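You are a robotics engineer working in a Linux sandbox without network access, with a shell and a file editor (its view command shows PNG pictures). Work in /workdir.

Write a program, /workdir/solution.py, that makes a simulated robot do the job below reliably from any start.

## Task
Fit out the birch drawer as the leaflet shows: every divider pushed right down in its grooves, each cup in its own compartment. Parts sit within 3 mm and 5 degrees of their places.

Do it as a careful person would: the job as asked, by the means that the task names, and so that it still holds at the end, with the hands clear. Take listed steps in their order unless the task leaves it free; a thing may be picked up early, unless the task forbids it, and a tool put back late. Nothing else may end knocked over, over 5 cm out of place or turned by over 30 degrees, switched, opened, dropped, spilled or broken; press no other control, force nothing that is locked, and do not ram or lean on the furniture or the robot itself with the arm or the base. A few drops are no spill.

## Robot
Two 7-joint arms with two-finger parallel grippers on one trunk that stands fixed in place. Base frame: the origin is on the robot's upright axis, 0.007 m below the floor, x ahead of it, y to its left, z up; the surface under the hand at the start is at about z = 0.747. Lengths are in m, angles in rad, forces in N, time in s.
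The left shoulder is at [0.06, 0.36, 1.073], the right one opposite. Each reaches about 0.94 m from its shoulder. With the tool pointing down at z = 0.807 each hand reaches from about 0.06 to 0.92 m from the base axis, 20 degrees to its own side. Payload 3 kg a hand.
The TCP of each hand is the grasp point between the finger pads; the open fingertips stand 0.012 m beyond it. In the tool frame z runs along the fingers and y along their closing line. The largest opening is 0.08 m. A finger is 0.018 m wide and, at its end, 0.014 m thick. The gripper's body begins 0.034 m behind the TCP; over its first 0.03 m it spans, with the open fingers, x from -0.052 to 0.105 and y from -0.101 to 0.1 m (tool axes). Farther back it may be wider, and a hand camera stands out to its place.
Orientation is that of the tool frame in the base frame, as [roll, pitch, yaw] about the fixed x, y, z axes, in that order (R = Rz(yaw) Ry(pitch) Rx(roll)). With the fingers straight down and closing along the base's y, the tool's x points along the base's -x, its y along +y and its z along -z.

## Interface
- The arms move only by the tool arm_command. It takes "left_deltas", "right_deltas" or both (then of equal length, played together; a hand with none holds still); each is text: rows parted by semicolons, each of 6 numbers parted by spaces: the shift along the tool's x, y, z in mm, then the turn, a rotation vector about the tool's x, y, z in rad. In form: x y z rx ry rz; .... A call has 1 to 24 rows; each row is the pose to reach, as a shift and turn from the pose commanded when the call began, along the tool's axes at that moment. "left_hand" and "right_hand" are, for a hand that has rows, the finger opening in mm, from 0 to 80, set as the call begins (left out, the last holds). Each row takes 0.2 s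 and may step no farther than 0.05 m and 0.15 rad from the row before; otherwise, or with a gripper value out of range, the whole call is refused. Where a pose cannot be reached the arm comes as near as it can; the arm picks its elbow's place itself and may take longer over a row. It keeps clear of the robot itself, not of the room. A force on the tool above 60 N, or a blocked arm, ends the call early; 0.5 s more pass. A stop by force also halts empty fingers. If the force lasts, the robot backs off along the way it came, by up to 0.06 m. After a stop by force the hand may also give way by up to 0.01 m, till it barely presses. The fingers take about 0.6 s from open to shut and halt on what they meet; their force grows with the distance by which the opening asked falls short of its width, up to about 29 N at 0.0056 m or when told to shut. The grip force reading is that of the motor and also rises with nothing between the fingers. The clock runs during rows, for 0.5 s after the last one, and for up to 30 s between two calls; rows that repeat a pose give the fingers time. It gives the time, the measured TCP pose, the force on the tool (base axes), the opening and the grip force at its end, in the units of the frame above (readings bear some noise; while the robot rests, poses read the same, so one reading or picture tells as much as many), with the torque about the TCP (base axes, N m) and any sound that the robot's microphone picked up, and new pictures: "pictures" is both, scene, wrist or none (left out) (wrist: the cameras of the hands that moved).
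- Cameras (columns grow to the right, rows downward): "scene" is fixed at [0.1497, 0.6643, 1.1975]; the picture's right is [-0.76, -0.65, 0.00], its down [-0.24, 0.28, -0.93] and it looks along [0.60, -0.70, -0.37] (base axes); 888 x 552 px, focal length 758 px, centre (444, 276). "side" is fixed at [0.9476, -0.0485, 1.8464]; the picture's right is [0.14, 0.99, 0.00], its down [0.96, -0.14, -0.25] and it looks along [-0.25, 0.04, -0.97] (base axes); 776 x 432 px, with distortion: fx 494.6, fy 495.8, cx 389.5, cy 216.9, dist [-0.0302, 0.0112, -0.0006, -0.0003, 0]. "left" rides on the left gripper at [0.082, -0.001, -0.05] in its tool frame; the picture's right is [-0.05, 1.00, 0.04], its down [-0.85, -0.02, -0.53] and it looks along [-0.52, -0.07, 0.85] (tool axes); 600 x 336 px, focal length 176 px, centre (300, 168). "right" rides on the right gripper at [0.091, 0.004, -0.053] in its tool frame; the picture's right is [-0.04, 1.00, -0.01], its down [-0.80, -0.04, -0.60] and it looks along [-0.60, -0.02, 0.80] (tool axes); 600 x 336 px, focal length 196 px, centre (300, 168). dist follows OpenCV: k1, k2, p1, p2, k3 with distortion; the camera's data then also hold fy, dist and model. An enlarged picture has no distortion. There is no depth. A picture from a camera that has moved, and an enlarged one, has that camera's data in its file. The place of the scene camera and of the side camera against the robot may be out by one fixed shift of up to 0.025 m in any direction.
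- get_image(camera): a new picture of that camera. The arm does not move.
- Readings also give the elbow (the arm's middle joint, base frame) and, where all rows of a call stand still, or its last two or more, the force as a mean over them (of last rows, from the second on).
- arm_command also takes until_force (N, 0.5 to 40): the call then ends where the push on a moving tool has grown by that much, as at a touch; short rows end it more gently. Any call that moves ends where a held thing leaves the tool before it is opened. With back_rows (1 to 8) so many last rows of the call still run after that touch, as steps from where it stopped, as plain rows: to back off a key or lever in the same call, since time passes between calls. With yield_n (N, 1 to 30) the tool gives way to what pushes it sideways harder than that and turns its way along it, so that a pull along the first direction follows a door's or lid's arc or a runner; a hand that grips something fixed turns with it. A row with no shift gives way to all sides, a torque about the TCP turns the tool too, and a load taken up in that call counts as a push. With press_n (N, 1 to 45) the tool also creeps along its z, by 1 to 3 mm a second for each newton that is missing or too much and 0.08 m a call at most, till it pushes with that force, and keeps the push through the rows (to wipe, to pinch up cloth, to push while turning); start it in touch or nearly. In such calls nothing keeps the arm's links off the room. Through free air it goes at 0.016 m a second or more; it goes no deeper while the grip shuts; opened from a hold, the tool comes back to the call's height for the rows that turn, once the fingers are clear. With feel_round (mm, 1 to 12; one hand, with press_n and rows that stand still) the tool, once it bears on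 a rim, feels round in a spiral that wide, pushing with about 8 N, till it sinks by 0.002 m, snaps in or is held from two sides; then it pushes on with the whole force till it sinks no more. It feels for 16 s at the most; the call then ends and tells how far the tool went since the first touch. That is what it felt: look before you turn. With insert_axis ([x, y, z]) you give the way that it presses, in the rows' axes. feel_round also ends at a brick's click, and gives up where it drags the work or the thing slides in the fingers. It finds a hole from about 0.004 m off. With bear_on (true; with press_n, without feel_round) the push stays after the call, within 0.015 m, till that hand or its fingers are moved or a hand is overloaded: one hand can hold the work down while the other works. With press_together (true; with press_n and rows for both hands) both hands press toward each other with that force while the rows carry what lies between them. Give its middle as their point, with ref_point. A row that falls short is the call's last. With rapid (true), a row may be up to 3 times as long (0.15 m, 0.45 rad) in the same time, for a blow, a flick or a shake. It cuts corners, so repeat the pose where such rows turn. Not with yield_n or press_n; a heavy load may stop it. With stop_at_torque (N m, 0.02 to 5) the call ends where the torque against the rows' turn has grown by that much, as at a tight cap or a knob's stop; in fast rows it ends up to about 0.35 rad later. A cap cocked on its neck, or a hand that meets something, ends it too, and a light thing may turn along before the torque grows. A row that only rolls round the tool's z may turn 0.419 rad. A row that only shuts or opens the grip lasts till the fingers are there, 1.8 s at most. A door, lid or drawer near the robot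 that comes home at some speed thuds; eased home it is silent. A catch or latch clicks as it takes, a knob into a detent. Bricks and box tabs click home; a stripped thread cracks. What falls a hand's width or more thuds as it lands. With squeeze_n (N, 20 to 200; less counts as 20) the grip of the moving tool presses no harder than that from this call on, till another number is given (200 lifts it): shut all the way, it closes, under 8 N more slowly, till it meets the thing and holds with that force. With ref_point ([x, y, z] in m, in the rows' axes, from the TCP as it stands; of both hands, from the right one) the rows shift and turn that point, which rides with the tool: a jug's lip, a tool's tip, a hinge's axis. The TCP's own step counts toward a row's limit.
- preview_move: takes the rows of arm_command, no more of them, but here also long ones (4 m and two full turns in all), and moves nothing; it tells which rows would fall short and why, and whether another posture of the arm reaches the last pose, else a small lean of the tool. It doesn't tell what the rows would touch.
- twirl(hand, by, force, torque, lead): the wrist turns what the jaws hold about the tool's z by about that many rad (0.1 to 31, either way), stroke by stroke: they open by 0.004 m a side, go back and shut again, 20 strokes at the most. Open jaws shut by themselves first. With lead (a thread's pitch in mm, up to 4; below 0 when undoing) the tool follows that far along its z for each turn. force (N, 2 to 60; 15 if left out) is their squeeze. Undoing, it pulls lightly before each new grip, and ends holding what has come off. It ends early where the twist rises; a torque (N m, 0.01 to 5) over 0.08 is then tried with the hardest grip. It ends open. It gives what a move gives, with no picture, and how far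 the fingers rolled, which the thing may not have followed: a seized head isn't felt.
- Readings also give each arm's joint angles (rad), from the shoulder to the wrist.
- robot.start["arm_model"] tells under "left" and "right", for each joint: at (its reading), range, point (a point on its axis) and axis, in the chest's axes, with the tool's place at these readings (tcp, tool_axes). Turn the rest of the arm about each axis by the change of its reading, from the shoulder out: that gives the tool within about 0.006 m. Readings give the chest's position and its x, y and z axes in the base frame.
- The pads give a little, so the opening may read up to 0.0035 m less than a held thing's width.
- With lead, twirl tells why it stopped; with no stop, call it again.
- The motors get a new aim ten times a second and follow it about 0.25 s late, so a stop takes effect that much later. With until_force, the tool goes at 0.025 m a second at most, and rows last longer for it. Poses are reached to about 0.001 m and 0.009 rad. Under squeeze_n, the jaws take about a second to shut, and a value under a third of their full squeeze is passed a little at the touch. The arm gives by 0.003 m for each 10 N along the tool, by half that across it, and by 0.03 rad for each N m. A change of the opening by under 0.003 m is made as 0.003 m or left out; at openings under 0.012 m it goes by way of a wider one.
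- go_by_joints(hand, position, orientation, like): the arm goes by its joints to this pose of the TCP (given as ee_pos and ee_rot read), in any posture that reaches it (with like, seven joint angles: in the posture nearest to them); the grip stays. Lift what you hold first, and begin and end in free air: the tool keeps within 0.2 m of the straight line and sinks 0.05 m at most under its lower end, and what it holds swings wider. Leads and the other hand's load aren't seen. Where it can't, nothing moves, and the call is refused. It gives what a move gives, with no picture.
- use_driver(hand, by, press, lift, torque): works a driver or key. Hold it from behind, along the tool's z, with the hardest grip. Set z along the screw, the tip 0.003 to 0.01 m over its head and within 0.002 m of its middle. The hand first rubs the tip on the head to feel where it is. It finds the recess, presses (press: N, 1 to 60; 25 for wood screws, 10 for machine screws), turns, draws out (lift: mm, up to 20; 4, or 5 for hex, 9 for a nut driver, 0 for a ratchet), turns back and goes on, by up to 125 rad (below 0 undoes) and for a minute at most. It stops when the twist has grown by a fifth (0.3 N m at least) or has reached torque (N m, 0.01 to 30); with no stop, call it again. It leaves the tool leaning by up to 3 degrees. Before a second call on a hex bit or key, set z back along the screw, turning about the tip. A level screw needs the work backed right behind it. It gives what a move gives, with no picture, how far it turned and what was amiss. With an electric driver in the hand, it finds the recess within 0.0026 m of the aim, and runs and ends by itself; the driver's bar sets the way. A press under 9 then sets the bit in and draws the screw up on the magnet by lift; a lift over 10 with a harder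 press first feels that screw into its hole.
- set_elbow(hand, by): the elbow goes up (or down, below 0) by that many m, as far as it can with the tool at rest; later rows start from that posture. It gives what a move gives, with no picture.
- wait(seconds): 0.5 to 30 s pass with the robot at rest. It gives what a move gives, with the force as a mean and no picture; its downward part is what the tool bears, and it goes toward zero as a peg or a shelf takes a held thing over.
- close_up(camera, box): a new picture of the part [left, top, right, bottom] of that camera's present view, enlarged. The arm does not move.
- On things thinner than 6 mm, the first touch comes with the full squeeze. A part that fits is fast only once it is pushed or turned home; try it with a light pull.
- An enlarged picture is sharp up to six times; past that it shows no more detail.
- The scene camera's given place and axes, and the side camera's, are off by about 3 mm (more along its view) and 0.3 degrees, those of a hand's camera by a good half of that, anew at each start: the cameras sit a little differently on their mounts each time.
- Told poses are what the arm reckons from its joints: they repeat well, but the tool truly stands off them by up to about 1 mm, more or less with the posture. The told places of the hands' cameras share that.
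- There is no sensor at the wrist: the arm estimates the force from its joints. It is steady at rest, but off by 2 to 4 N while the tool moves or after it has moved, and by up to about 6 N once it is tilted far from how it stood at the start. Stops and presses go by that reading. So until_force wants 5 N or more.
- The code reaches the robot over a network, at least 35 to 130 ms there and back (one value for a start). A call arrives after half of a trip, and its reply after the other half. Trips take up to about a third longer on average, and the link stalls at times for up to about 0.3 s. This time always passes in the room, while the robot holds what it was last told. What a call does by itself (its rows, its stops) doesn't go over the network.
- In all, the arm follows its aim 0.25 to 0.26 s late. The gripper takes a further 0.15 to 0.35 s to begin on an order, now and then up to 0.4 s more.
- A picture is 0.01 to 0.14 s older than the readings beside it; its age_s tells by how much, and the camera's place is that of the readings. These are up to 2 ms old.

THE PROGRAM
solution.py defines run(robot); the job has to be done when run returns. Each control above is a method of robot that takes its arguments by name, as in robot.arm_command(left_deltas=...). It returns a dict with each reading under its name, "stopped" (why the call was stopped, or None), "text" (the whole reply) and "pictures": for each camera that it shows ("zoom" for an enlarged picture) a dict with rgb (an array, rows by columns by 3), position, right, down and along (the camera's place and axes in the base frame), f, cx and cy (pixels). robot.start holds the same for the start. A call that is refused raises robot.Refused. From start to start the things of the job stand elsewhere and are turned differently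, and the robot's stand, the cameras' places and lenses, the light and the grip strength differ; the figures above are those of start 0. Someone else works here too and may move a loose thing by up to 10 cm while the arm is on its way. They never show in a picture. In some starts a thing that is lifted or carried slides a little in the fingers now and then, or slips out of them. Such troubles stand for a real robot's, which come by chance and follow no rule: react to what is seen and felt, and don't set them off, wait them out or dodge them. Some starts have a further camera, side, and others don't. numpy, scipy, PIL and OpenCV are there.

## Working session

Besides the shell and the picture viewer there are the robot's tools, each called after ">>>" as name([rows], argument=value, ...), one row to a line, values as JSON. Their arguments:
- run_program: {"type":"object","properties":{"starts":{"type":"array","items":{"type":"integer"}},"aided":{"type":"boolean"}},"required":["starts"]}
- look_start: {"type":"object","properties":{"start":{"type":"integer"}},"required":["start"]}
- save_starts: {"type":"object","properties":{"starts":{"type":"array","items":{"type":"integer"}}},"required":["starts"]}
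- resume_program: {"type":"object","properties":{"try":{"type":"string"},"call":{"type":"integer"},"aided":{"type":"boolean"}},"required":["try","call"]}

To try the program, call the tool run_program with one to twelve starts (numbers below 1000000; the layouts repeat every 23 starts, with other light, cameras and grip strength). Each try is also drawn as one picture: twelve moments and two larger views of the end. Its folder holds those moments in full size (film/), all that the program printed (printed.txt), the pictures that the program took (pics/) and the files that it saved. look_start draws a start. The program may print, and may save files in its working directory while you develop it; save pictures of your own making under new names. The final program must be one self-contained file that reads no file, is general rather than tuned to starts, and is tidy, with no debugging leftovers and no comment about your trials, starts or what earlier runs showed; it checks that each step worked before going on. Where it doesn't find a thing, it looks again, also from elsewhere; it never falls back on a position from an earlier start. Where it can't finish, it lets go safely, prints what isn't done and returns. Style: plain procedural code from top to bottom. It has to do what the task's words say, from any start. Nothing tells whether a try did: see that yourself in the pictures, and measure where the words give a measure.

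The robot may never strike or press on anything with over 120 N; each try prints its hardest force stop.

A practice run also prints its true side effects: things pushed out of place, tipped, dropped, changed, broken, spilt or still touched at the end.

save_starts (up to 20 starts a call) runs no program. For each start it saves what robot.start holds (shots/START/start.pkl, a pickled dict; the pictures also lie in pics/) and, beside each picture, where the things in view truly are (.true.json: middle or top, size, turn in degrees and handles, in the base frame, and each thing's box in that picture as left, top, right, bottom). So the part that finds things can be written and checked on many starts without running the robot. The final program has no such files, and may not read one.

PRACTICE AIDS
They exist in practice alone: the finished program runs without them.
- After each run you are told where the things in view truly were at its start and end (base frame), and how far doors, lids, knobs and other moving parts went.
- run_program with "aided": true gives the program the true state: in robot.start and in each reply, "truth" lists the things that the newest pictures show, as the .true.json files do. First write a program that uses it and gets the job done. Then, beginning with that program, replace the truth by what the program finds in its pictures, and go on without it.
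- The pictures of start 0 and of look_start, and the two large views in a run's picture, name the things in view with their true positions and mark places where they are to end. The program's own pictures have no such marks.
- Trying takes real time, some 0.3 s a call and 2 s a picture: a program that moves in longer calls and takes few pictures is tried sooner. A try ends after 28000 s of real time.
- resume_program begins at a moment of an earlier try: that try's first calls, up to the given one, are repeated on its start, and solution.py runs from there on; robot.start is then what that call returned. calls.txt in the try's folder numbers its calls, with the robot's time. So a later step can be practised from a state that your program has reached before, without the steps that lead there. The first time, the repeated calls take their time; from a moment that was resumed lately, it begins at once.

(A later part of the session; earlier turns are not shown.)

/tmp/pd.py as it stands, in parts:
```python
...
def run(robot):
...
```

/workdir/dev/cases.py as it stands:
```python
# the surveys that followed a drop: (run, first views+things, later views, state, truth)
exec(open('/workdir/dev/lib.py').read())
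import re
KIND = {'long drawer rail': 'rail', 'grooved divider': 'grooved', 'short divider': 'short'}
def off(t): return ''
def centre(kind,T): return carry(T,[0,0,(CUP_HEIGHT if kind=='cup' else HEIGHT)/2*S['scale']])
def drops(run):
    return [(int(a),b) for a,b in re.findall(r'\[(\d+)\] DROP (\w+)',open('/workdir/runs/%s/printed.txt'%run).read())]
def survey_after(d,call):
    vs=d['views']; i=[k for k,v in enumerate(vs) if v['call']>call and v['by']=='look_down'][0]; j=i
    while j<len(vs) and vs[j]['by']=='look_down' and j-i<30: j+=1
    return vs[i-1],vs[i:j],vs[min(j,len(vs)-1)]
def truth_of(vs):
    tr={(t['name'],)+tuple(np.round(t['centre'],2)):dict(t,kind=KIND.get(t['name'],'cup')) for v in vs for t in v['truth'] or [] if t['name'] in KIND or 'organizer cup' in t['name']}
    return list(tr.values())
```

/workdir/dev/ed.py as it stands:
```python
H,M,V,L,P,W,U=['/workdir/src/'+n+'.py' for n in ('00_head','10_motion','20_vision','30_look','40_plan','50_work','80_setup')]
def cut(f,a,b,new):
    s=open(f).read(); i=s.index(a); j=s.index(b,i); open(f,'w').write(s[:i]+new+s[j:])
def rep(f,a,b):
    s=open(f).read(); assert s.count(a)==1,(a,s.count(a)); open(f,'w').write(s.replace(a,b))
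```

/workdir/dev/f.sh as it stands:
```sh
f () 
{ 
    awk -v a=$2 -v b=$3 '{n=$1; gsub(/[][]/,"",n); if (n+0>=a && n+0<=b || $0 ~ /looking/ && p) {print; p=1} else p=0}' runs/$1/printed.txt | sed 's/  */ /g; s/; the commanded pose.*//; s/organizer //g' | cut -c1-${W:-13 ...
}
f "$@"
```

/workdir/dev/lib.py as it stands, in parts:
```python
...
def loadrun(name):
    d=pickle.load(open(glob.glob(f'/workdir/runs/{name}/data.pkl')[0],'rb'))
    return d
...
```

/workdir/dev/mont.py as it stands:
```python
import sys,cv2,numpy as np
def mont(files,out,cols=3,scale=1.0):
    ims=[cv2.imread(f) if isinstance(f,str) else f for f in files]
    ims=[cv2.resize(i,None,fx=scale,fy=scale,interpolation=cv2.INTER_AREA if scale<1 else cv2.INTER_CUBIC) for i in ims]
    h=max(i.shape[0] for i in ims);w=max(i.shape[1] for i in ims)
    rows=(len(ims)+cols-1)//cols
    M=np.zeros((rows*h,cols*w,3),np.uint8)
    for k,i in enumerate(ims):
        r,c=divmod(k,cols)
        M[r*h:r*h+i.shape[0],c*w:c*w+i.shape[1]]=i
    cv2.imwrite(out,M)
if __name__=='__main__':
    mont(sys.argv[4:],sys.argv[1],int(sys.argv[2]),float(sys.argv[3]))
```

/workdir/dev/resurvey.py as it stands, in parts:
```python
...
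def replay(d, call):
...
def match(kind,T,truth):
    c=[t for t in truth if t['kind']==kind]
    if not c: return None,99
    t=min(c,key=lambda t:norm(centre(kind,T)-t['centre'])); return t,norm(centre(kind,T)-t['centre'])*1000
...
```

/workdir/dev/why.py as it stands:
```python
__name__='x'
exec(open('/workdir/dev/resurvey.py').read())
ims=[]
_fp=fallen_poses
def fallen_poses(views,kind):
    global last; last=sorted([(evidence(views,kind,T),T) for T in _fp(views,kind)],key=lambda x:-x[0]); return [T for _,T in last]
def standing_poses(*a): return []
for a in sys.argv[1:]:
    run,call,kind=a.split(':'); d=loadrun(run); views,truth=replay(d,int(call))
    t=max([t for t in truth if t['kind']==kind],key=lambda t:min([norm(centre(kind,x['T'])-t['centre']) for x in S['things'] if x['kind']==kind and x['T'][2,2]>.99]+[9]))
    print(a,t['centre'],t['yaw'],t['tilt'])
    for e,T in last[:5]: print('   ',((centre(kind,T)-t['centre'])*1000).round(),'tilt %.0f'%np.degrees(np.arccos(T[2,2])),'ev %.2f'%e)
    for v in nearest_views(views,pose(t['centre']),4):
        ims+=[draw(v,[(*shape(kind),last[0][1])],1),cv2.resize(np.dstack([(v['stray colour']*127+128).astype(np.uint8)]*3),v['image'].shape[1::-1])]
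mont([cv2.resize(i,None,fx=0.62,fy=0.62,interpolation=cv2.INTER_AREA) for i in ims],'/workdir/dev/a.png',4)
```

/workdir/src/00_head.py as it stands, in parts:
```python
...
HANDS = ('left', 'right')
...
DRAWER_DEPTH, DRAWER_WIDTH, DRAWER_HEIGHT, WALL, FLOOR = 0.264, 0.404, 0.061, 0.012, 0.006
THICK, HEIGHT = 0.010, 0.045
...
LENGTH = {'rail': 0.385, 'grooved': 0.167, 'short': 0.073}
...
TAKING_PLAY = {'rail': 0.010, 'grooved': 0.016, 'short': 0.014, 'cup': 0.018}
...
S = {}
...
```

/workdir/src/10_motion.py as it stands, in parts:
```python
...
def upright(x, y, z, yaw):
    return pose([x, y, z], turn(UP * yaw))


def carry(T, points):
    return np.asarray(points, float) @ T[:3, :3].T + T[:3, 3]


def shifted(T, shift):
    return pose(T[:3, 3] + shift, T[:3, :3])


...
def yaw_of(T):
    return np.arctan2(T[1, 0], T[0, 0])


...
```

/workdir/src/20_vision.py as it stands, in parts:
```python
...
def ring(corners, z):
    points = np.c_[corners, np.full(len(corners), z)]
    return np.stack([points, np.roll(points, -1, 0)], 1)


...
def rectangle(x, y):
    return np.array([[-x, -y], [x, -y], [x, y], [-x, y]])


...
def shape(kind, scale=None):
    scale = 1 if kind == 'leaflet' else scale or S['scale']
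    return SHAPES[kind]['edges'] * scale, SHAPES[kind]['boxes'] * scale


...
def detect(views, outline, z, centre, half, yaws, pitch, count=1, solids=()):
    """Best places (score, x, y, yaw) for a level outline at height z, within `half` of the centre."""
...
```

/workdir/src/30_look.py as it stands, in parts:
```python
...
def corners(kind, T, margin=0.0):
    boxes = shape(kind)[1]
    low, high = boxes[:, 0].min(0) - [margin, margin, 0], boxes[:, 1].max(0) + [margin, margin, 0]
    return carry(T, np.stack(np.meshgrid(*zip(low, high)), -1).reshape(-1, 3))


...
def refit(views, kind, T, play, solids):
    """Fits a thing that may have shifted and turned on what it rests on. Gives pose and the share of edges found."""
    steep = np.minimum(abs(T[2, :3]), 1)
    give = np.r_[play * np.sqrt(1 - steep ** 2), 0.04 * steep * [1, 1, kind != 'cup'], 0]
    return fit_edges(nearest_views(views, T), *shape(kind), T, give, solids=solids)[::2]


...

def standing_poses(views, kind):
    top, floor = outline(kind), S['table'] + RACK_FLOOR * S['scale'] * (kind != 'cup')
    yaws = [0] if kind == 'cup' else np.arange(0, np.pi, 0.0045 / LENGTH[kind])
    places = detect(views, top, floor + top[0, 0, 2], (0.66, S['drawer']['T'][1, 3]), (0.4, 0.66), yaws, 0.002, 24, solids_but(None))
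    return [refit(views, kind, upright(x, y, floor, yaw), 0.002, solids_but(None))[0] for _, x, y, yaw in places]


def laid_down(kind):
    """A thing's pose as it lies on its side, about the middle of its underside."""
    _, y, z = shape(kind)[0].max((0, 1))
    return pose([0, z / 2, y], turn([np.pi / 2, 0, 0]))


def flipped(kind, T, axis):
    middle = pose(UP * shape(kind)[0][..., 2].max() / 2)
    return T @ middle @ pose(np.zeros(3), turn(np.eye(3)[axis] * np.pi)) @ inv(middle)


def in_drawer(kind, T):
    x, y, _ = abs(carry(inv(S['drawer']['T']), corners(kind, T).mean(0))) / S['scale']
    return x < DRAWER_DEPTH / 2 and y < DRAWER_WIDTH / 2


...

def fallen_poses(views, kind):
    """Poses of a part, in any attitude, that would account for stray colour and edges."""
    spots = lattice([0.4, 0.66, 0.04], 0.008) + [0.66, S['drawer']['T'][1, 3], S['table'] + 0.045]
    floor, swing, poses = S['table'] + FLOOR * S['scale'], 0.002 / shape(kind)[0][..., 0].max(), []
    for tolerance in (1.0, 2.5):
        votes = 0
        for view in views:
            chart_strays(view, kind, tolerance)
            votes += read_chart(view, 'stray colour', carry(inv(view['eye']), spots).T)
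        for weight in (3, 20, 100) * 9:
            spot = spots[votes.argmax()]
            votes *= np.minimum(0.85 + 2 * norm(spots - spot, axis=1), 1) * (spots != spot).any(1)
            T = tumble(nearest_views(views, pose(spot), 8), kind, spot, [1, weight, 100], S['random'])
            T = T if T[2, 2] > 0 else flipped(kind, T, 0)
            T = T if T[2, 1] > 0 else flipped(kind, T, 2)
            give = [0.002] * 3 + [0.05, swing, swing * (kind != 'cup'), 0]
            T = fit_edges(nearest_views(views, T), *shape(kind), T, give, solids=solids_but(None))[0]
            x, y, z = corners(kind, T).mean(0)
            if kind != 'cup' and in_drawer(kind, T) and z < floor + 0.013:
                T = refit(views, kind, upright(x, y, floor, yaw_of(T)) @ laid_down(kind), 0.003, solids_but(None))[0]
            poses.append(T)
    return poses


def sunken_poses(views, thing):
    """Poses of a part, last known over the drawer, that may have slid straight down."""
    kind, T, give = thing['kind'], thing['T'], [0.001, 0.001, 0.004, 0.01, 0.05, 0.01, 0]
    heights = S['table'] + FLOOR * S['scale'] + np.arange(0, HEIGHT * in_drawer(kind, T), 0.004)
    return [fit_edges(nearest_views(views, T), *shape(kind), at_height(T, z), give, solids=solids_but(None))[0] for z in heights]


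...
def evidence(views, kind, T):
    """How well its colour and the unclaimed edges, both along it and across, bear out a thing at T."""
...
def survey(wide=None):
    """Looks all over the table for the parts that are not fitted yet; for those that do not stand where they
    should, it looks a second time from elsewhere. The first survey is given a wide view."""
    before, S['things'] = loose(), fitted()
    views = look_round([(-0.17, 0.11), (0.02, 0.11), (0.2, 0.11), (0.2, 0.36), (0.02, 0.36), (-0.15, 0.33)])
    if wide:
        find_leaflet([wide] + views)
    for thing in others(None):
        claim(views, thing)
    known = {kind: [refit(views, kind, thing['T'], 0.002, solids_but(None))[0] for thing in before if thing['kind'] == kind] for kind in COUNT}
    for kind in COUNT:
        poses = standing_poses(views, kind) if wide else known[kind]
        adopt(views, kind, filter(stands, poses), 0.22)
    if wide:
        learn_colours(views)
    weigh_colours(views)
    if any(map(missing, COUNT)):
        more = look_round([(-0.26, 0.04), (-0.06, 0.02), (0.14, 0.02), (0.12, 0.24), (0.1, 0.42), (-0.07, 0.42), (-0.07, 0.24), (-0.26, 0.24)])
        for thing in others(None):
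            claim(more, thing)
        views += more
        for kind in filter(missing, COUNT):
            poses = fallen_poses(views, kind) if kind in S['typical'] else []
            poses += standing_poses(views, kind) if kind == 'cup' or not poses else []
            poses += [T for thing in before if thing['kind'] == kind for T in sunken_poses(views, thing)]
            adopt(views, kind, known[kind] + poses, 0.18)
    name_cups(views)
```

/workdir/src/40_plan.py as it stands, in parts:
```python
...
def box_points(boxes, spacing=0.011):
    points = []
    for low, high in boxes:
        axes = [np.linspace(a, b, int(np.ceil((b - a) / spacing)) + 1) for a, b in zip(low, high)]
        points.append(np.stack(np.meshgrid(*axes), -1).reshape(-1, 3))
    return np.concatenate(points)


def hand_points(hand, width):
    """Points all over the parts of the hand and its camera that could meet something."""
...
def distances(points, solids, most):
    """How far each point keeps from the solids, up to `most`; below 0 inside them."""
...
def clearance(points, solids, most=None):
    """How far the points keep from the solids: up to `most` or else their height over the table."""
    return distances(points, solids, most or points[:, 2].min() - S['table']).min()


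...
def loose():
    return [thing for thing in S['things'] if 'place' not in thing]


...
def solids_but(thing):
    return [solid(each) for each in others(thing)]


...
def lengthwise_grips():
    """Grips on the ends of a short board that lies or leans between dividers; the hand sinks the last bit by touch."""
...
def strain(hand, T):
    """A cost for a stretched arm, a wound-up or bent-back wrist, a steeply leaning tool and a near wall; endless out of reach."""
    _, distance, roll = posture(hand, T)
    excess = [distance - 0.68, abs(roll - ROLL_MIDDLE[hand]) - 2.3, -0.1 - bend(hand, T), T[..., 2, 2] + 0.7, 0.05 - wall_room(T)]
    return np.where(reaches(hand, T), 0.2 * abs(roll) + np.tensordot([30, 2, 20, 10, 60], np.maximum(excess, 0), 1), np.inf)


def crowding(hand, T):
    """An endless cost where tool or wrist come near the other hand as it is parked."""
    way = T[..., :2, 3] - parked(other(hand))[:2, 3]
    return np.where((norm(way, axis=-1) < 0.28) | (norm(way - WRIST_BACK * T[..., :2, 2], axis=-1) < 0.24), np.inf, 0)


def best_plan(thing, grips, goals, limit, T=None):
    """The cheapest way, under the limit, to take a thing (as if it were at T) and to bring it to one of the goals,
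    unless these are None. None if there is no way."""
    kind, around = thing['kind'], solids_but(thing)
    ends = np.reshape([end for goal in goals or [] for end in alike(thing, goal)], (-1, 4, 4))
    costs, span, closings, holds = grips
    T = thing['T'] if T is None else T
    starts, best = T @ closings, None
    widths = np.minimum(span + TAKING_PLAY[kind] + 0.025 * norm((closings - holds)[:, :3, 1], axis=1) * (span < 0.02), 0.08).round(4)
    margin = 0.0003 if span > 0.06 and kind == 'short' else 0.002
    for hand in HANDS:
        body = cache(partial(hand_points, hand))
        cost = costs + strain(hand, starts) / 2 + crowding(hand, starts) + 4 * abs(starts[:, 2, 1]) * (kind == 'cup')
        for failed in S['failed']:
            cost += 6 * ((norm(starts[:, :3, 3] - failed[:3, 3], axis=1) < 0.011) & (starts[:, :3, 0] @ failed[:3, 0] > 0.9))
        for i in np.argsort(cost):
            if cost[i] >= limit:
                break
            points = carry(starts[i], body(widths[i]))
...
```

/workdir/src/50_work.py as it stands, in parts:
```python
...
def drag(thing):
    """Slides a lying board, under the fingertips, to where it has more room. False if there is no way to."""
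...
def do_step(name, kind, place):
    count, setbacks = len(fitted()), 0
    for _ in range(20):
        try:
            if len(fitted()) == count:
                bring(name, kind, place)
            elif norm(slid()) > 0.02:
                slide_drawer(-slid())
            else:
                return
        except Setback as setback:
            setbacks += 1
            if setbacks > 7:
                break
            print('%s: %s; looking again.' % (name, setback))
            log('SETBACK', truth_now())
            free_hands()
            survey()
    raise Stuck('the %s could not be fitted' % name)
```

>>> run_program(starts=[276,279,282,283,284,285], aided=true)

```text
start 276: the program ran to its end; ended at 2245 s after 1203 calls; force stops 0; side effects: none; picture: runs/056_start276/film.png
truly, at the start (base frame, m): birch drawer middle [0.682, 0.013, 0.775], turned -88.0 degrees; long drawer rail middle [0.849, 0.002, 0.773], turned 94.0 degrees; grooved divider middle [0.73, 0.385, 0.773], turned -169.0 degrees; grooved divider middle [0.737, 0.344, 0.773], turned -169.0 degrees; grooved divider middle [0.745, 0.303, 0.773], turned -169.0 degrees; grooved divider middle [0.753, 0.262, 0.773], turned -169.0 degrees; short divider middle [0.554, -0.254, 0.773], turned -101.0 degrees; short divider middle [0.592, -0.262, 0.773], turned -101.0 degrees; short divider middle [0.63, -0.269, 0.773], turned -101.0 degrees; short divider middle [0.668, -0.276, 0.773], turned -101.0 degrees; short divider middle [0.706, -0.284, 0.773], turned -101.0 degrees; short divider middle [0.745, -0.291, 0.773], turned -101.0 degrees; short divider middle [0.783, -0.299, 0.773], turned -101.0 degrees; white organizer cup middle [0.654, -0.386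, 0.776], turned -106.0 degrees; blue organizer cup middle [0.944, -0.442, 0.776], turned -52.0 degrees; red organizer cup middle [0.798, -0.437, 0.776], turned -105.0 degrees
truly, at the end (base frame, m): birch drawer middle [0.682, 0.014, 0.775], turned -89.0 degrees; long drawer rail middle [0.726, 0.015, 0.773], turned 91.0 degrees; grooved divider middle [0.642, 0.121, 0.773], turned -179.0 degrees; grooved divider middle [0.646, 0.049, 0.773], turned -179.0 degrees; grooved divider middle [0.647, -0.023, 0.773], turned -179.0 degrees; grooved divider middle [0.649, -0.095, 0.773], turned -179.0 degrees; short divider middle [0.759, 0.123, 0.773], turned 1.0 degrees; short divider middle [0.761, 0.051, 0.773], turned 2.0 degrees; short divider middle [0.762, -0.02, 0.773], turned -179.0 degrees; short divider middle [0.642, 0.157, 0.773], turned -89.0 degrees; short divider middle [0.756, -0.065, 0.757], turned 89.0 degrees; short divider middle [0.745, -0.291, 0.773], turned -101.0 degrees; short divider middle [0.783, -0.299, 0.773], turned -101.0 degrees; white organizer cup middle [0.654, -0.386, 0.776], turned -106.0 degrees; blue organizer cup middle [0.471, -0.24, 0.776], turned -99.0 degrees; red organizer cup middle [0.798, -0.437, 0.776], turned -105.0 degrees

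start 279: the program ran to its end; ended at 2013 s after 1092 calls; force stops 1, the hardest at 60 N; side effects: none; picture: runs/056_start279/film.png
truly, at the start (base frame, m): birch drawer middle [0.667, -0.056, 0.765], turned 89.0 degrees; long drawer rail middle [0.86, 0.047, 0.763], turned 93.0 degrees; grooved divider middle [0.653, 0.315, 0.763], turned 178.0 degrees; grooved divider middle [0.652, 0.272, 0.763], turned 178.0 degrees; grooved divider middle [0.651, 0.228, 0.763], turned 178.0 degrees; grooved divider middle [0.649, 0.185, 0.763], turned 178.0 degrees; short divider middle [0.531, -0.316, 0.763], turned -92.0 degrees; short divider middle [0.573, -0.31, 0.763], turned -92.0 degrees; short divider middle [0.614, -0.303, 0.763], turned -92.0 degrees; short divider middle [0.653, -0.313, 0.763], turned -92.0 degrees; short divider middle [0.694, -0.315, 0.763], turned -92.0 degrees; short divider middle [0.735, -0.323, 0.763], turned -91.0 degrees; short divider middle [0.775, -0.318, 0.763], turned -92.0 degrees; white organizer cup middle [0.765, -0.447, 0.766], turned -123.0 degrees; blue organizer cup middle [0.891, -0.329, 0.766], turned 24.0 degrees; red organizer cup middle [0.604, -0.437, 0.766], turned -91.0 degrees
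truly, at the end (base frame, m): birch drawer middle [0.672, -0.059, 0.765], turned 89.0 degrees; long drawer rail middle [0.627, -0.057, 0.763], turned 89.0 degrees; grooved divider middle [0.714, 0.054, 0.763], turned 178.0 degrees; grooved divider middle [0.712, -0.021, 0.763], turned 178.0 degrees; grooved divider middle [0.709, -0.096, 0.763], turned 178.0 degrees; grooved divider middle [0.708, -0.172, 0.763], turned -2.0 degrees; short divider middle [0.586, -0.169, 0.763], turned -1.0 degrees; short divider middle [0.588, -0.094, 0.763], turned 179.0 degrees; short divider middle [0.59, -0.019, 0.763], turned 179.0 degrees; short divider middle [0.707, -0.21, 0.763], turned -92.0 degrees; short divider middle [0.67, -0.132, 0.764], turned -91.0 degrees; short divider middle [0.734, -0.323, 0.763], turned -91.0 degrees; short divider middle [0.774, -0.318, 0.763], turned -92.0 degrees; white organizer cup middle [0.765, -0.447, 0.766], turned -123.0 degrees; blue organizer cup middle [0.891, -0.329, 0.766], turned 24.0 degrees; red organizer cup middle [0.604, -0.437, 0.766], turned -91.0 degrees

start 282: the program ran to its end; ended at 1693 s after 922 calls; force stops 0; side effects: none; picture: runs/056_start282/film.png
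truly, at the start (base frame, m): birch drawer middle [0.617, 0.023, 0.775], turned -87.0 degrees; long drawer rail middle [0.84, -0.038, 0.773], turned 100.0 degrees; grooved divider middle [0.718, 0.416, 0.773], turned 138.0 degrees; grooved divider middle [0.698, 0.373, 0.773], turned 139.0 degrees; grooved divider middle [0.657, 0.349, 0.773], turned 138.0 degrees; grooved divider middle [0.627, 0.315, 0.773], turned 138.0 degrees; short divider middle [0.532, -0.289, 0.773], turned -93.0 degrees; short divider middle [0.574, -0.291, 0.773], turned -93.0 degrees; short divider middle [0.616, -0.293, 0.773], turned -93.0 degrees; short divider middle [0.658, -0.295, 0.773], turned -93.0 degrees; short divider middle [0.7, -0.297, 0.773], turned -93.0 degrees; short divider middle [0.743, -0.299, 0.773], turned -93.0 degrees; short divider middle [0.785, -0.301, 0.773], turned -93.0 degrees; white organizer cup middle [0.752, -0.402, 0.775], turned -91.0 degrees; blue organizer cup middle [0.622, -0.419, 0.775], turned 13.0 degrees; red organizer cup middle [0.912, -0.404, 0.775], turned -82.0 degrees
truly, at the end (base frame, m): birch drawer middle [0.618, 0.024, 0.775], turned -87.0 degrees; long drawer rail middle [0.665, 0.027, 0.773], turned 93.0 degrees; grooved divider middle [0.586, -0.096, 0.773], turned -177.0 degrees; grooved divider middle [0.581, -0.018, 0.773], turned -177.0 degrees; grooved divider middle [0.576, 0.061, 0.773], turned -177.0 degrees; grooved divider middle [0.572, 0.139, 0.773], turned -177.0 degrees; short divider middle [0.698, 0.146, 0.773], turned 3.0 degrees; short divider middle [0.703, 0.068, 0.773], turned -177.0 degrees; short divider middle [0.706, -0.01, 0.773], turned -178.0 degrees; short divider middle [0.57, 0.178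, 0.773], turned -86.0 degrees; short divider middle [0.614, 0.103, 0.773], turned 92.0 degrees; short divider middle [0.742, -0.299, 0.773], turned -93.0 degrees; short divider middle [0.785, -0.301, 0.773], turned -93.0 degrees; white organizer cup middle [0.752, -0.402, 0.775], turned -91.0 degrees; blue organizer cup middle [0.622, -0.419, 0.775], turned 13.0 degrees; red organizer cup middle [0.359, -0.239, 0.775], turned 169.0 degrees

start 283: the program ran to its end; ended at 1432 s after 751 calls; force stops 0; side effects: none; picture: runs/056_start283/film.png
truly, at the start (base frame, m): birch drawer middle [0.644, 0.011, 0.779], turned 100.0 degrees; long drawer rail middle [0.88, -0.02, 0.777], turned 84.0 degrees; grooved divider middle [0.738, 0.433, 0.777], turned 164.0 degrees; grooved divider middle [0.726, 0.392, 0.777], turned 164.0 degrees; grooved divider middle [0.714, 0.35, 0.777], turned 164.0 degrees; grooved divider middle [0.703, 0.308, 0.777], turned 164.0 degrees; short divider middle [0.606, -0.283, 0.777], turned -91.0 degrees; short divider middle [0.646, -0.284, 0.777], turned -91.0 degrees; short divider middle [0.686, -0.284, 0.777], turned -91.0 degrees; short divider middle [0.727, -0.285, 0.777], turned -91.0 degrees; short divider middle [0.767, -0.292, 0.777], turned -92.0 degrees; short divider middle [0.807, -0.286, 0.777], turned -91.0 degrees; short divider middle [0.848, -0.287, 0.777], turned -91.0 degrees; white organizer cup middle [0.783, -0.445, 0.779], turned -82.0 degrees; blue organizer cup middle [0.509, -0.278, 0.779], turned 130.0 degrees; red organizer cup middle [0.92, -0.358, 0.779], turned -57.0 degrees
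truly, at the end (base frame, m): birch drawer middle [0.652, 0.01, 0.779], turned 101.0 degrees; long drawer rail middle [0.608, 0.002, 0.777], turned 101.0 degrees; grooved divider middle [0.669, 0.128, 0.777], turned -170.0 degrees; grooved divider middle [0.683, 0.054, 0.777], turned -170.0 degrees; grooved divider middle [0.696, -0.019, 0.777], turned -170.0 degrees; grooved divider middle [0.71, -0.093, 0.777], turned -169.0 degrees; short divider middle [0.592, -0.115, 0.777], turned 11.0 degrees; short divider middle [0.579, -0.042, 0.777], turned -169.0 degrees; short divider middle [0.564, 0.032, 0.777], turned 11.0 degrees; short divider middle [0.717, -0.13, 0.777], turned -80.0 degrees; short divider middle [0.666, -0.064, 0.777], turned 101.0 degrees; short divider middle [0.807, -0.286, 0.777], turned -91.0 degrees; short divider middle [0.848, -0.287, 0.777], turned -91.0 degrees; white organizer cup middle [0.783, -0.445, 0.779], turned -82.0 degrees; blue organizer cup middle [0.509, -0.278, 0.779], turned 130.0 degrees; red organizer cup middle [0.35, -0.243, 0.779], turned -130.0 degrees

start 284: the program ran to its end; ended at 1747 s after 903 calls; force stops 0; side effects: none; picture: runs/056_start284/film.png
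truly, at the start (base frame, m): birch drawer middle [0.666, -0.002, 0.774], turned -98.0 degrees; long drawer rail middle [0.887, -0.006, 0.772], turned 79.0 degrees; grooved divider middle [0.833, 0.423, 0.772], turned 163.0 degrees; grooved divider middle [0.819, 0.377, 0.772], turned 163.0 degrees; grooved divider middle [0.804, 0.331, 0.772], turned 163.0 degrees; grooved divider middle [0.79, 0.285, 0.772], turned 163.0 degrees; short divider middle [0.568, -0.271, 0.772], turned -99.0 degrees; short divider middle [0.612, -0.277, 0.772], turned -99.0 degrees; short divider middle [0.657, -0.284, 0.772], turned -99.0 degrees; short divider middle [0.699, -0.298, 0.772], turned -99.0 degrees; short divider middle [0.745, -0.297, 0.772], turned -99.0 degrees; short divider middle [0.788, -0.314, 0.772], turned -97.0 degrees; short divider middle [0.834, -0.314, 0.772], turned -97.0 degrees; white organizer cup middle [0.942, -0.386, 0.774], turned -118.0 degrees; blue organizer cup middle [0.732, -0.391, 0.774], turned -128.0 degrees; red organizer cup middle [0.567, -0.411, 0.774], turned 6.0 degrees
truly, at the end (base frame, m): birch drawer middle [0.666, -0.002, 0.774], turned -98.0 degrees; long drawer rail middle [0.716, -0.01, 0.772], turned 82.0 degrees; grooved divider middle [0.608, -0.12, 0.772], turned 172.0 degrees; grooved divider middle [0.619, -0.038, 0.772], turned 172.0 degrees; grooved divider middle [0.631, 0.044, 0.772], turned 172.0 degrees; grooved divider middle [0.643, 0.126, 0.772], turned 172.0 degrees; short divider middle [0.775, 0.108, 0.772], turned 172.0 degrees; short divider middle [0.763, 0.026, 0.772], turned 172.0 degrees; short divider middle [0.752, -0.056, 0.772], turned -8.0 degrees; short divider middle [0.648, 0.169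, 0.772], turned -98.0 degrees; short divider middle [0.679, 0.08, 0.772], turned 82.0 degrees; short divider middle [0.788, -0.314, 0.772], turned -97.0 degrees; short divider middle [0.834, -0.314, 0.772], turned -97.0 degrees; white organizer cup middle [0.358, -0.24, 0.774], turned 133.0 degrees; blue organizer cup middle [0.732, -0.391, 0.774], turned -128.0 degrees; red organizer cup middle [0.567, -0.411, 0.774], turned 6.0 degrees

start 285: the program ran to its end; ended at 1387 s after 734 calls; force stops 0; side effects: none; picture: runs/056_start285/film.png
truly, at the start (base frame, m): birch drawer middle [0.666, -0.055, 0.777], turned -90.0 degrees; long drawer rail middle [0.878, -0.012, 0.775], turned 94.0 degrees; grooved divider middle [0.679, 0.34, 0.775], turned 142.0 degrees; grooved divider middle [0.65, 0.303, 0.775], turned 142.0 degrees; grooved divider middle [0.621, 0.267, 0.775], turned 142.0 degrees; grooved divider middle [0.592, 0.23, 0.775], turned 142.0 degrees; short divider middle [0.58, -0.34, 0.775], turned -90.0 degrees; short divider middle [0.624, -0.34, 0.775], turned -90.0 degrees; short divider middle [0.668, -0.339, 0.775], turned -90.0 degrees; short divider middle [0.711, -0.339, 0.775], turned -90.0 degrees; short divider middle [0.756, -0.347, 0.775], turned -90.0 degrees; short divider middle [0.798, -0.338, 0.775], turned -90.0 degrees; short divider middle [0.842, -0.338, 0.775], turned -90.0 degrees; white organizer cup middle [0.745, -0.435, 0.778], turned -93.0 degrees; blue organizer cup middle [0.637, -0.476, 0.778], turned -40.0 degrees; red organizer cup middle [0.955, -0.438, 0.778], turned -64.0 degrees
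truly, at the end (base frame, m): birch drawer middle [0.664, -0.053, 0.777], turned -90.0 degrees; long drawer rail middle [0.713, -0.053, 0.775], turned 90.0 degrees; grooved divider middle [0.623, -0.174, 0.775], turned 180.0 degrees; grooved divider middle [0.625, -0.093, 0.775], turned 180.0 degrees; grooved divider middle [0.625, -0.012, 0.775], turned 180.0 degrees; grooved divider middle [0.626, 0.069, 0.775], turned 180.0 degrees; short divider middle [0.755, 0.068, 0.775], turned 0.0 degrees; short divider middle [0.754, -0.013, 0.775], turned -180.0 degrees; short divider middle [0.59, -0.21, 0.775], turned -168.0 degrees; short divider middle [0.753, -0.094, 0.775], turned 180.0 degrees; short divider middle [0.625, 0.11, 0.775], turned -89.0 degrees; short divider middle [0.667, 0.029, 0.775], turned -90.0 degrees; short divider middle [0.841, -0.338, 0.775], turned -90.0 degrees; white organizer cup middle [0.745, -0.435, 0.778], turned -93.0 degrees; blue organizer cup middle [0.637, -0.476, 0.778], turned -40.0 degrees; red organizer cup middle [0.358, -0.24, 0.778], turned -172.0 degrees
```

```bash
cd /workdir; grep -h FAR runs/056_*/printed.txt | sed 's/  */ /g' | cut -c1-130; for s in 276 279 282 283 284 285; do echo == $s; grep -E 'SETBACK|looking|STUCK|pull|drag |MISSED|left the tool|passed its|DONE' runs/056_start$s/printed.txt | sed "s/  */ /g; s/; the commanded pose.*//; s/organizer //g; s/('birch drawer[^)]*), //; s/, ('[a-z]* cup[^)]*)//; s/; looking again.//" | cut -c1-150; done
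```

```text
[42] FAR right cost 11.6 span 4 [-21.96 12.68 55.52] pitch -0.10 roll 0.70
[55] FAR OK [('blue organizer cup', [0.471, -0.24, 0.776], -99.0, 0)]
[42] FAR None
[42] FAR right cost 7.8 span 4 [-19.51 -19.51 60.42] pitch 0.70 roll 0.30
[58] FAR OK [('red organizer cup', [0.359, -0.239, 0.775], 169.0, 0)]
[42] FAR right cost 11.2 span 4 [-25.44 -6.82 57.67] pitch 0.40 roll 0.60
[55] FAR OK [('red organizer cup', [0.35, -0.243, 0.779], -130.0, 0)]
[42] FAR right cost 7.9 span 4 [-20.65 -20.65 63.96] pitch 0.70 roll 0.30
[58] FAR OK [('white organizer cup', [0.358, -0.24, 0.774], 133.0, 0)]
[42] FAR right cost 8.1 span 4 [-20.16 -20.16 62.42] pitch 0.70 roll 0.30
[58] FAR OK [('red organizer cup', [0.358, -0.24, 0.778], -172.0, 0)]
== 276
[73] REPLY stopped in row 7 (left hand): the held thing left the tool
rail: the arm could not go on
[74] SETBACK [('long drawer rail', [0.545, 0.059, 0.767], 92.0, 28)]
back divider: DROPPED
[319] SETBACK [('short divider', [0.421, 0.039, 0.752], -179.0, 90)]
back divider: DROPPED
[492] SETBACK [('short divider', [0.649, -0.065, 0.757], -6.0, 90)]
[569] REPLY stopped in row 6 (left hand): the held thing left the tool
back divider: the arm could not go on
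[570] SETBACK [('short divider', [0.494, 0.165, 0.752], 68.0, 90)]
cross divider: DROPPED
[730] SETBACK [('short divider', [0.756, -0.065, 0.757], 89.0, 90)]
cross divider: there is no way to get it out of the drawer
[798] SETBACK [('short divider', [0.756, -0.065, 0.757], 89.0, 90)]
cross divider: there is no way to get it out of the drawer
[865] SETBACK [('short divider', [0.756, -0.065, 0.757], 89.0, 90)]
cross divider: there is no way to get it out of the drawer
[932] SETBACK [('short divider', [0.756, -0.065, 0.757], 89.0, 90)]
cross divider: there is no way to get it out of the drawer
[1000] SETBACK [('short divider', [0.756, -0.065, 0.757], 89.0, 90)]
cross divider: there is no way to get it out of the drawer
[1068] SETBACK [('short divider', [0.756, -0.065, 0.757], 89.0, 90)]
cross divider: there is no way to get it out of the drawer
[1135] SETBACK [('short divider', [0.756, -0.065, 0.757], 89.0, 90)]
[1202] STUCK the cross divider could not be fitted
== 279
back divider: DROPPED
[350] SETBACK [('short divider', [0.597, -0.167, 0.746], 89.0, 90)]
back divider: the fingers missed the part
[438] SETBACK [('short divider', [0.466, -0.165, 0.741], 90.0, 90)]
back divider: DROPPED
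[609] SETBACK [('short divider', [0.575, -0.128, 0.777], 87.0, 90)]
cross divider: DROPPED
[755] SETBACK [('short divider', [0.664, -0.124, 0.746], -4.0, 90)]
[825] drag right [ 0.04 -0.01 0. ] 0.0 270 0.0 0.0
[902] drag right [ 0.02 -0.01 0. ] 0.0 270 0.0 0.0
[1048] REPLY stopped in row 3 (right hand): the force on the tool passed its limit at 60 N (the readings are from after the stop)
[1091] DONE
== 282
back divider: DROPPED
[231] SETBACK [('short divider', [0.55, -0.042, 0.773], -5.0, 159)]
[300] drag left [ 0.02 -0.01 0. ] 0.0 180 0.0 0.0
[371] drag right [ 0.03 -0.01 0. ] 0.0 0 0.0 0.04
back divider: DROPPED
[546] SETBACK [('short divider', [0.668, 0.178, 0.787], -178.0, 90)]
cross divider: DROPPED
[696] SETBACK [('short divider', [0.59, -0.064, 0.787], -20.0, 90)]
[786] REPLY stopped in row 7 (right hand): the held thing left the tool
cross divider: the arm could not go on
[787] SETBACK [('short divider', [0.442, 0.071, 0.749], 95.0, 90)]
[921] DONE
== 283
back divider: DROPPED
[226] SETBACK [('short divider', [0.705, -0.051, 0.76], -160.0, 90)]
back divider: DROPPED
[395] SETBACK [('short divider', [0.719, 0.028, 0.76], 177.0, 90)]
[462] drag right [-0.04 -0.01 0. ] 0.0 270 0.0 0.0
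cross divider: DROPPED
[632] SETBACK [('short divider', [0.581, -0.151, 0.809], -144.0, 85)]
[750] DONE
== 284
back divider: DROPPED
[244] SETBACK [('short divider', [0.658, 0.087, 0.753], -14.0, 90)]
back divider: the hand met something
[317] SETBACK [('short divider', [0.658, 0.087, 0.753], -14.0, 90)]
[384] drag left [-0. -0. 0.] 0.0 180 0.0 0.0
back divider: DROPPED
[559] SETBACK [('short divider', [0.639, -0.155, 0.772], 141.0, 0)]
cross divider: DROPPED
[701] SETBACK [('short divider', [0.638, -0.002, 0.791], 46.0, 136)]
[777] REPLY stopped in row 3 (left hand): the held thing left the tool
cross divider: the arm could not go on
[778] SETBACK [('short divider', [0.418, -0.04, 0.747], -36.0, 90)]
[902] DONE
== 285
back divider: DROPPED
[229] SETBACK [('short divider', [0.611, -0.23, 0.787], 90.0, 90)]
back divider: DROPPED
[393] SETBACK [('short divider', [0.59, -0.211, 0.775], -168.0, 1)]
cross divider: DROPPED
[528] SETBACK [('short divider', [0.59, -0.21, 0.775], -168.0, 0), ('short divider', [0.673, -0.13, 0.803], -116.0, 37)]
[608] REPLY stopped in row 8 (right hand): the held thing left the tool
cross divider: the arm could not go on
[609] SETBACK [('short divider', [0.59, -0.21, 0.775], -168.0, 0), ('short divider', [0.439, 0.022, 0.751], 48.0, 90)]
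[733] DONE
```

```bash
cd /workdir; bash dev/f.sh 056_start285 393 700 | grep -E 'found short|relay|direct' ; bash dev/f.sh 056_start276 730 866 | grep -E 'found short|relay|direct'; bash dev/f.sh 056_start279 1030 1050 | grep -v 'register'; cat dev/lane2.py
```

```text
[422] found short 0.36 [ 798.49 -337.35 750.28] 91 0 [-0.49 -0.65]
[422] found short 0.35 [ 842.33 -337.1 750.28] 90 0 [-0.33 -0.9 ]
[422] found short 0.34 [ 755.16 -345.71 750.28] 91 0 [-0.16 -1.29]
[422] found short 0.32 [ 711.18 -338.07 750.28] 91 0 [-0.18 -0.93]
[462] back divider direct right cost 0.3 span 10 [ 0. 0. 36.81] pitch -0.00 roll 0.00
[492] cross divider direct right cost 0.4 span 10 [ 0. 0. 36.81] pitch -0.00 roll 0.00
[519] cross divider direct right cost 0.5 span 10 [ 0. 0. 36.81] pitch -0.00 roll 0.00
[558] found short 0.37 [ 842.27 -337.65 750.28] 91 0 [-0.27 -0.35]
[598] found short 0.35 [ 673.63 -115.24 783.89] 65 37 [ -0.63 -14.76]
[598] short relay right cost 0.9 span 10 [-0. 0. 36.81] pitch -0.00 roll 0.00
[640] found short 0.36 [ 842.17 -337.34 750.28] 91 0 [-0.17 -0.66]
[680] found short 0.53 [455.97 6.89 750.62] -132 90 [-16.97 15.11]
[680] short relay left cost 0.1 span 47 [22.89 12.03 23.41] pitch 0.70 roll 0.00
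[760] found short 0.34 [ 783.05 -298.64 752.39] 79 0 [-0.05 -0.36]
[760] found short 0.30 [ 745.02 -291.1 752.39] 79 0 [-0.02 0.1 ]
[797] found short 0.35 [776.34 -65.14 757.02] -91 90 [-20.34 0.14]
[797] short relay None
[797] short relay None
[827] found short 0.33 [ 782.99 -298.58 752.39] 79 0 [ 0.01 -0.42]
[827] found short 0.30 [ 745.04 -290.97 752.39] 79 0 [-0.04 -0.03]
[864] found short 0.36 [776.05 -65.04 758.16] -91 90 [-20.05 0.04]
[864] short relay None
[864] short relay None
[1030] REPLY stopped in row 3 (right hand): the force on the tool changed by as much as was asked
[1030] depth 39.7
[1038] pushed 7 [-2.09 -2.45 0.71 18.49 -9.61 -3.64] [-7.9, -1.9, 40.9]
[1042] part [ -6.75 -0. -7.27 0. -30.48 -0. ] 0.30
[1042] part [-1.19 1.22 21.59 4.64 60.79 -4.65] 0.66
[1042] proud [18.95 22.78]
[1044] REPLY stopped in row 11 (right hand): the force on the tool changed by as much as was asked
[1048] REPLY stopped in row 3 (right hand): the force on the tool passed its limit at 60 N (the readings are from after the stop)
[1048] pushed 3 [ 1.31 -3.67 -0.03 -1.57 -7. 5.61] [0.0, 0.9, 3.3]
[1049] felt -0.02120612944426611 14.6
__name__='x'
exec(open('/workdir/dev/resurvey.py').read())
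class Go(Exception): pass
def park(h): raise Go()
for a in sys.argv[1:]:
    run,call=a.split(':'); d=loadrun(run); views,truth=replay(d,int(call)); S['dragged']=[]; S['failed']=[]
    t=[t for t in loose() if t['kind']=='short' and in_drawer('short',t['T'])][0]
    D = inv(S['drawer']['T']) @ t['T']; t0=time.time(); p = relay_plan(t, 14)
    print(a,'s %.3f'%S['scale'],[x[2] for x in LOG if x[0]=='   found'][-1],'err %.1f'%match('short',t['T'],truth)[1], (carry(D, UP * 0.0225) * 1000).round(), D[:3, 0].round(2), D[:3, 1].round(2), p and (round(float(p['cost']), 1), round(float(p['span']),3)), '%.0fs' % (time.time() - t0), flush=True)
    if not p:
        try: drag(t); print('      no drag', len(drag_ways(t)[1]))
        except Go:
            print('     ',*LOG[-1]); t['T'] = shifted(t['T'], S['dragged'][-1][1]); p = relay_plan(t, 14)
            print('      then', p and (round(float(p['cost']), 1), round(float(p['span']),3)), '%.0fs' % (time.time() - t0), flush=True)
    elif 'goal' not in p:
        t.update(held=inv(p['hold']),span=p['span']); tool=lambda h: t['T']@p['hold']
        w=passing(p['hand'],t); print('      pass', w and (w[0][:3,0],w[2][:3,3]))
```

```bash
cd /workdir; export OMP_NUM_THREADS=1 OPENBLAS_NUM_THREADS=1; (python3 dev/lane2.py 056_start276:730 > /tmp/o1 2>&1 &  python3 dev/why.py 056_start285:393:short > /tmp/o2 2>&1; wait); cat /tmp/o1 /tmp/o2
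```

```text
056_start276:730 s 0.925 0.35 err 0.6 [ 70. -80.  10.] [-0.05 -1.   -0.  ] [-0. -0.  1.] None 0s
      no drag 0
056_start285:393:short [0.589, -0.211, 0.775] -168.0 0
    [ -2. -11.  27.] tilt 45 ev 0.11
    [ -1. -12.  24.] tilt 52 ev 0.11
    [ -2. -11.  28.] tilt 45 ev 0.11
    [ -1. -12.  24.] tilt 52 ev 0.11
    [ -2. -11.  28.] tilt 45 ev 0.11
```

View /workdir/dev/a.png

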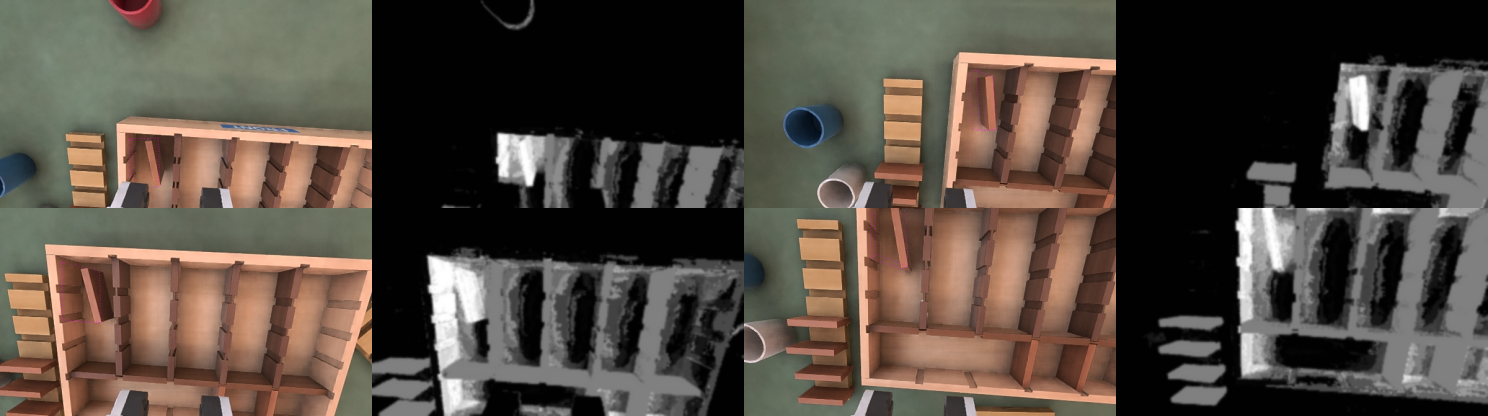

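```bash
cd /workdir; cat > /tmp/e.py <<'E'
exec(open('/workdir/dev/ed.py').read())
rep(L,'''def flipped(kind, T, axis):''','''def lying_poses(views, kind):
    """Poses of a board, flat on the drawer's floor, that would account for stray edges."""
    floor, face = S['table'] + FLOOR * S['scale'], ring(rectangle(LENGTH[kind] / 2, HEIGHT / 2), THICK) * S['scale']
    yaws = np.arange(0, np.pi, 0.0045 / LENGTH[kind])
    places = detect(views, face, floor + face[0, 0, 2], S['drawer']['T'][:2, 3], (0.15, 0.22), yaws, 0.002, 12, solids_but(None))
    return [refit(views, kind, upright(x, y, floor, yaw) @ laid_down(kind), 0.002, solids_but(None))[0] for _, x, y, yaw in places]


def flipped(kind, T, axis):''')
rep(L,'''            poses = fallen_poses(views, kind) if kind in S['typical'] else []
            poses += standing_poses(views, kind) if kind == 'cup' or not poses else []
            poses += [T for thing in before if thing['kind'] == kind for T in sunken_poses(views, thing)]
            adopt(views, kind, known[kind] + poses, 0.18)
''','''            poses = known[kind] + [T for thing in before if thing['kind'] == kind for T in sunken_poses(views, thing)]
            poses += [T for T in standing_poses(views, kind) if kind == 'cup' or wide or in_drawer(kind, T)]
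            poses += [T for T in lying_poses(views, kind) if in_drawer(kind, T)] if kind != 'cup' else []
            poses += fallen_poses(views, kind) if kind in S['typical'] else []
            adopt(views, kind, poses, 0.18)
''')
E
python3 /tmp/e.py; cat > dev/bg.py <<'E'
__name__='x'
exec(open('/workdir/dev/resurvey.py').read())
SRC={}
def wrapf(n):
    f=globals()[n]
    def g(*a):
        r=f(*a)
        for T in r: SRC[id(T)]=n[:4]
        KEEP.append(r); return r
    globals()[n]=g
for n in ('standing_poses','lying_poses','fallen_poses','sunken_poses'): wrapf(n)
_ad=adopt
def adopt(views,kind,poses,least):
    poses=list(poses)
    if least<0.2: R.append((kind,[(evidence(views,kind,T),SRC.get(id(T),'know'),T) for T in poses]))
    _ad(views,kind,poses,least)
for a in sys.argv[1:]:
    run,*calls=a.split(':'); d=loadrun(run)
    for call in calls:
      R=[]; KEEP=[]; SRC.clear(); t0=time.time(); views,truth=replay(d,int(call))
      for kind,rows in R:
        out=''
        for s in ('stan','lyin','fall','sunk'):
            near=[r[0] for r in rows if r[1]==s and match(kind,r[2],truth)[1]<4]+[0]; far=[r[0] for r in rows if r[1]==s and match(kind,r[2],truth)[1]>=4]+[0]
            out+=' %s %.2f/%.2f'%(s,max(near),max(far))
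        print(run[-3:],call,kind,out,'%.0fs'%(time.time()-t0),flush=True)
E
export OMP_NUM_THREADS=1 OPENBLAS_NUM_THREADS=1
nohup python3 dev/bg.py 056_start285:393:229:528 056_start276:492:730 056_start279:350:609:755 056_start282:231:696 056_start283:226:395 056_start284:244:559:701 055_start262:448 055_start253:62 > /tmp/o1 2>&1 &
cat > /tmp/a.py <<'E'
exec(open('/workdir/dev/lib.py').read())
d=loadrun('056_start276'); S.update(d['state']); S['failed']=[]; S['dragged']=[]
t=[t for t in loose() if t['kind']=='short' and in_drawer('short',t['T'])][0]
print((inv(S['drawer']['T'])@t['T']).round(4))
pts=carry(t['T'], box_points(shape('short')[1]))
print([round(clearance(pts,[s],0.02)*1000,1) for s in solids_but(t)])
for dy in np.arange(0,0.06,0.006):
    T=shifted(t['T'],[0,-dy,0]); p=best_plan(t,lengthwise_grips(),None,30,T)
    print(round(dy,3),round(clearance(pts+[0,-dy,0],solids_but(t),0.02)*1000,1),p and p['cost'])
costs,span,cl,ho=lengthwise_grips()
T=shifted(t['T'],[0,-0.024,0])
for hand in HANDS:
  c=costs+strain(hand,T@cl)/2+crowding(hand,T@cl); print(hand,np.isfinite(c).sum())
  body=hand_points(hand,0.08)
  r=[(min(clearance(carry(T@cl[i],body),[s],0.01) for s in solids_but(t)),c[i],i) for i in np.nonzero(np.isfinite(c))[0]]
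  for cl_,c_,i in sorted(r)[-3:]:
    ds=distances(carry(T@cl[i],body),solids_but(t),0.01); print(round(cl_*1000,2),c_,body[ds.argmin()])
E
python3 /tmp/a.py | sed 's/np.float64//g'
```

```text
[[ 0.0517 -0.0125  0.9986  0.0506]
 [ 0.9986  0.0151 -0.0515 -0.0787]
 [-0.0145  0.9998  0.0133  0.0103]
 [ 0.      0.      0.      1.    ]]
[(-0.3), (20.0), (20.0), (11.2), (7.7), (20.0), (1.2), (20.0), (20.0), (20.0), (4.2), (20.0), (20.0), (20.0), (20.0), (20.0)]
0.0 -0.3 None
0.006 -0.3 None
0.012 -0.3 None
0.018 -0.3 None
0.024 -0.3 None
0.03 -0.3 None
0.036 -0.3 None
0.042 -0.3 None
0.048 -0.5 None
0.054 -0.6 None
left 52
-3.95 4.418656567160094 [-0.018   0.0053 -0.032 ]
-3.88 5.536135687175967 [ 0.    -0.051 -0.035]
-3.88 5.658023578183012 [ 0.     0.051 -0.035]
right 718
-2.25 8.927887467579918 [ 0.      0.0797 -0.032 ]
-2.01 9.165773376576757 [-0.009  -0.0797 -0.032 ]
-2.01 9.42838588878222 [ 0.009   0.0797 -0.032 ]
```

```bash
cd /workdir; cat > /tmp/e.py <<'E'
exec(open('/workdir/dev/ed.py').read())
rep(P,'''    widths = np.minimum(span + TAKING_PLAY[kind] + 0.025 * norm((closings - holds)[:, :3, 1], axis=1) * (span < 0.02), 0.08).round(4)
    margin = 0.0003 if span > 0.06 and kind == 'short' else 0.002
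''','''    play, margin = (0.006, 0.0003) if span > 0.06 and kind == 'short' else (TAKING_PLAY[kind], 0.002)
    widths = np.minimum(span + play + 0.025 * norm((closings - holds)[:, :3, 1], axis=1) * (span < 0.02), 0.08).round(4)
''')
rep(L,"""np.arange(0, HEIGHT * in_drawer(kind, T), 0.004)""","""np.arange(0, HEIGHT * (in_drawer(kind, T) and T[2, 2] > 0.97), 0.004)""")
E
python3 /tmp/e.py; cat > /tmp/a.py <<'E'
exec(open('/workdir/dev/lib.py').read())
class Go(Exception): pass
def park(h): raise Go()
d=loadrun('056_start276'); S.update(d['state']); S['failed']=[]; S['dragged']=[]
t=[t for t in loose() if t['kind']=='short' and in_drawer('short',t['T'])][0]
x,y,z=corners('short',t['T']).mean(0); t['T']=upright(x,y,S['table']+FLOOR*S['scale'],yaw_of(t['T']))@laid_down('short')
print(S['table'],S['drawer']['T'][2])
for dy in np.arange(0.018,0.045,0.003):
    T=shifted(t['T'],[0,-dy,0]); p=best_plan(t,lengthwise_grips(),None,30,T)
    print(round(dy,3),p and p['cost'])
try: print(drag(t))
except Go: pass
E
python3 /tmp/a.py | sed 's/np.float64//g'; cat /tmp/o1
```

```text
0.7468363775818582 [-0.     -0.      1.      0.7468]
0.018 None
0.021 None
0.024 None
0.027 2.441716857524319
0.03 2.441348279451944
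0.033 None
0.036 None
0.039 None
0.042 None
drag right [ 0.0088 -0.0297  0.    ] 0.0 270 0.0 0.0
```

```bash
sleep 570; cat /tmp/o1
```

```text
285 393 short  stan 0.45/0.03 lyin 0.00/0.04 fall 0.00/0.11 sunk 0.00/0.00 42s
285 229 short  stan 0.00/0.01 lyin 0.00/0.04 fall 0.43/0.10 sunk 0.00/0.00 41s
285 528 short  stan 0.42/0.00 lyin 0.00/0.09 fall 0.35/0.13 sunk 0.00/0.00 40s
276 492 short  stan 0.00/0.10 lyin 0.42/0.04 fall 0.42/0.00 sunk 0.00/0.00 44s
276 730 short  stan 0.00/0.00 lyin 0.35/0.00 fall 0.35/0.25 sunk 0.00/0.00 41s
279 350 short  stan 0.00/0.07 lyin 0.37/0.13 fall 0.41/0.26 sunk 0.00/0.00 42s
279 609 short  stan 0.00/0.00 lyin 0.00/0.00 fall 0.28/0.17 sunk 0.00/0.00 38s
279 755 short  stan 0.00/0.00 lyin 0.31/0.19 fall 0.32/0.21 sunk 0.00/0.00 41s
282 231 short  stan 0.00/0.17 lyin 0.00/0.00 fall 0.38/0.00 sunk 0.00/0.00 42s
282 696 short  stan 0.00/0.00 lyin 0.00/0.00 fall 0.29/0.00 sunk 0.00/0.00 42s
283 226 short  stan 0.00/0.00 lyin 0.33/0.08 fall 0.36/0.06 sunk 0.00/0.00 66s
283 226 cup  stan 0.47/0.03 lyin 0.00/0.00 fall 0.49/0.30 sunk 0.00/0.00 66s
283 395 short  stan 0.00/0.00 lyin 0.39/0.13 fall 0.39/0.21 sunk 0.00/0.00 40s
284 244 short  stan 0.00/0.00 lyin 0.42/0.25 fall 0.42/0.19 sunk 0.00/0.00 46s
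284 559 short  stan 0.30/0.00 lyin 0.00/0.00 fall 0.31/0.17 sunk 0.00/0.00 43s
```

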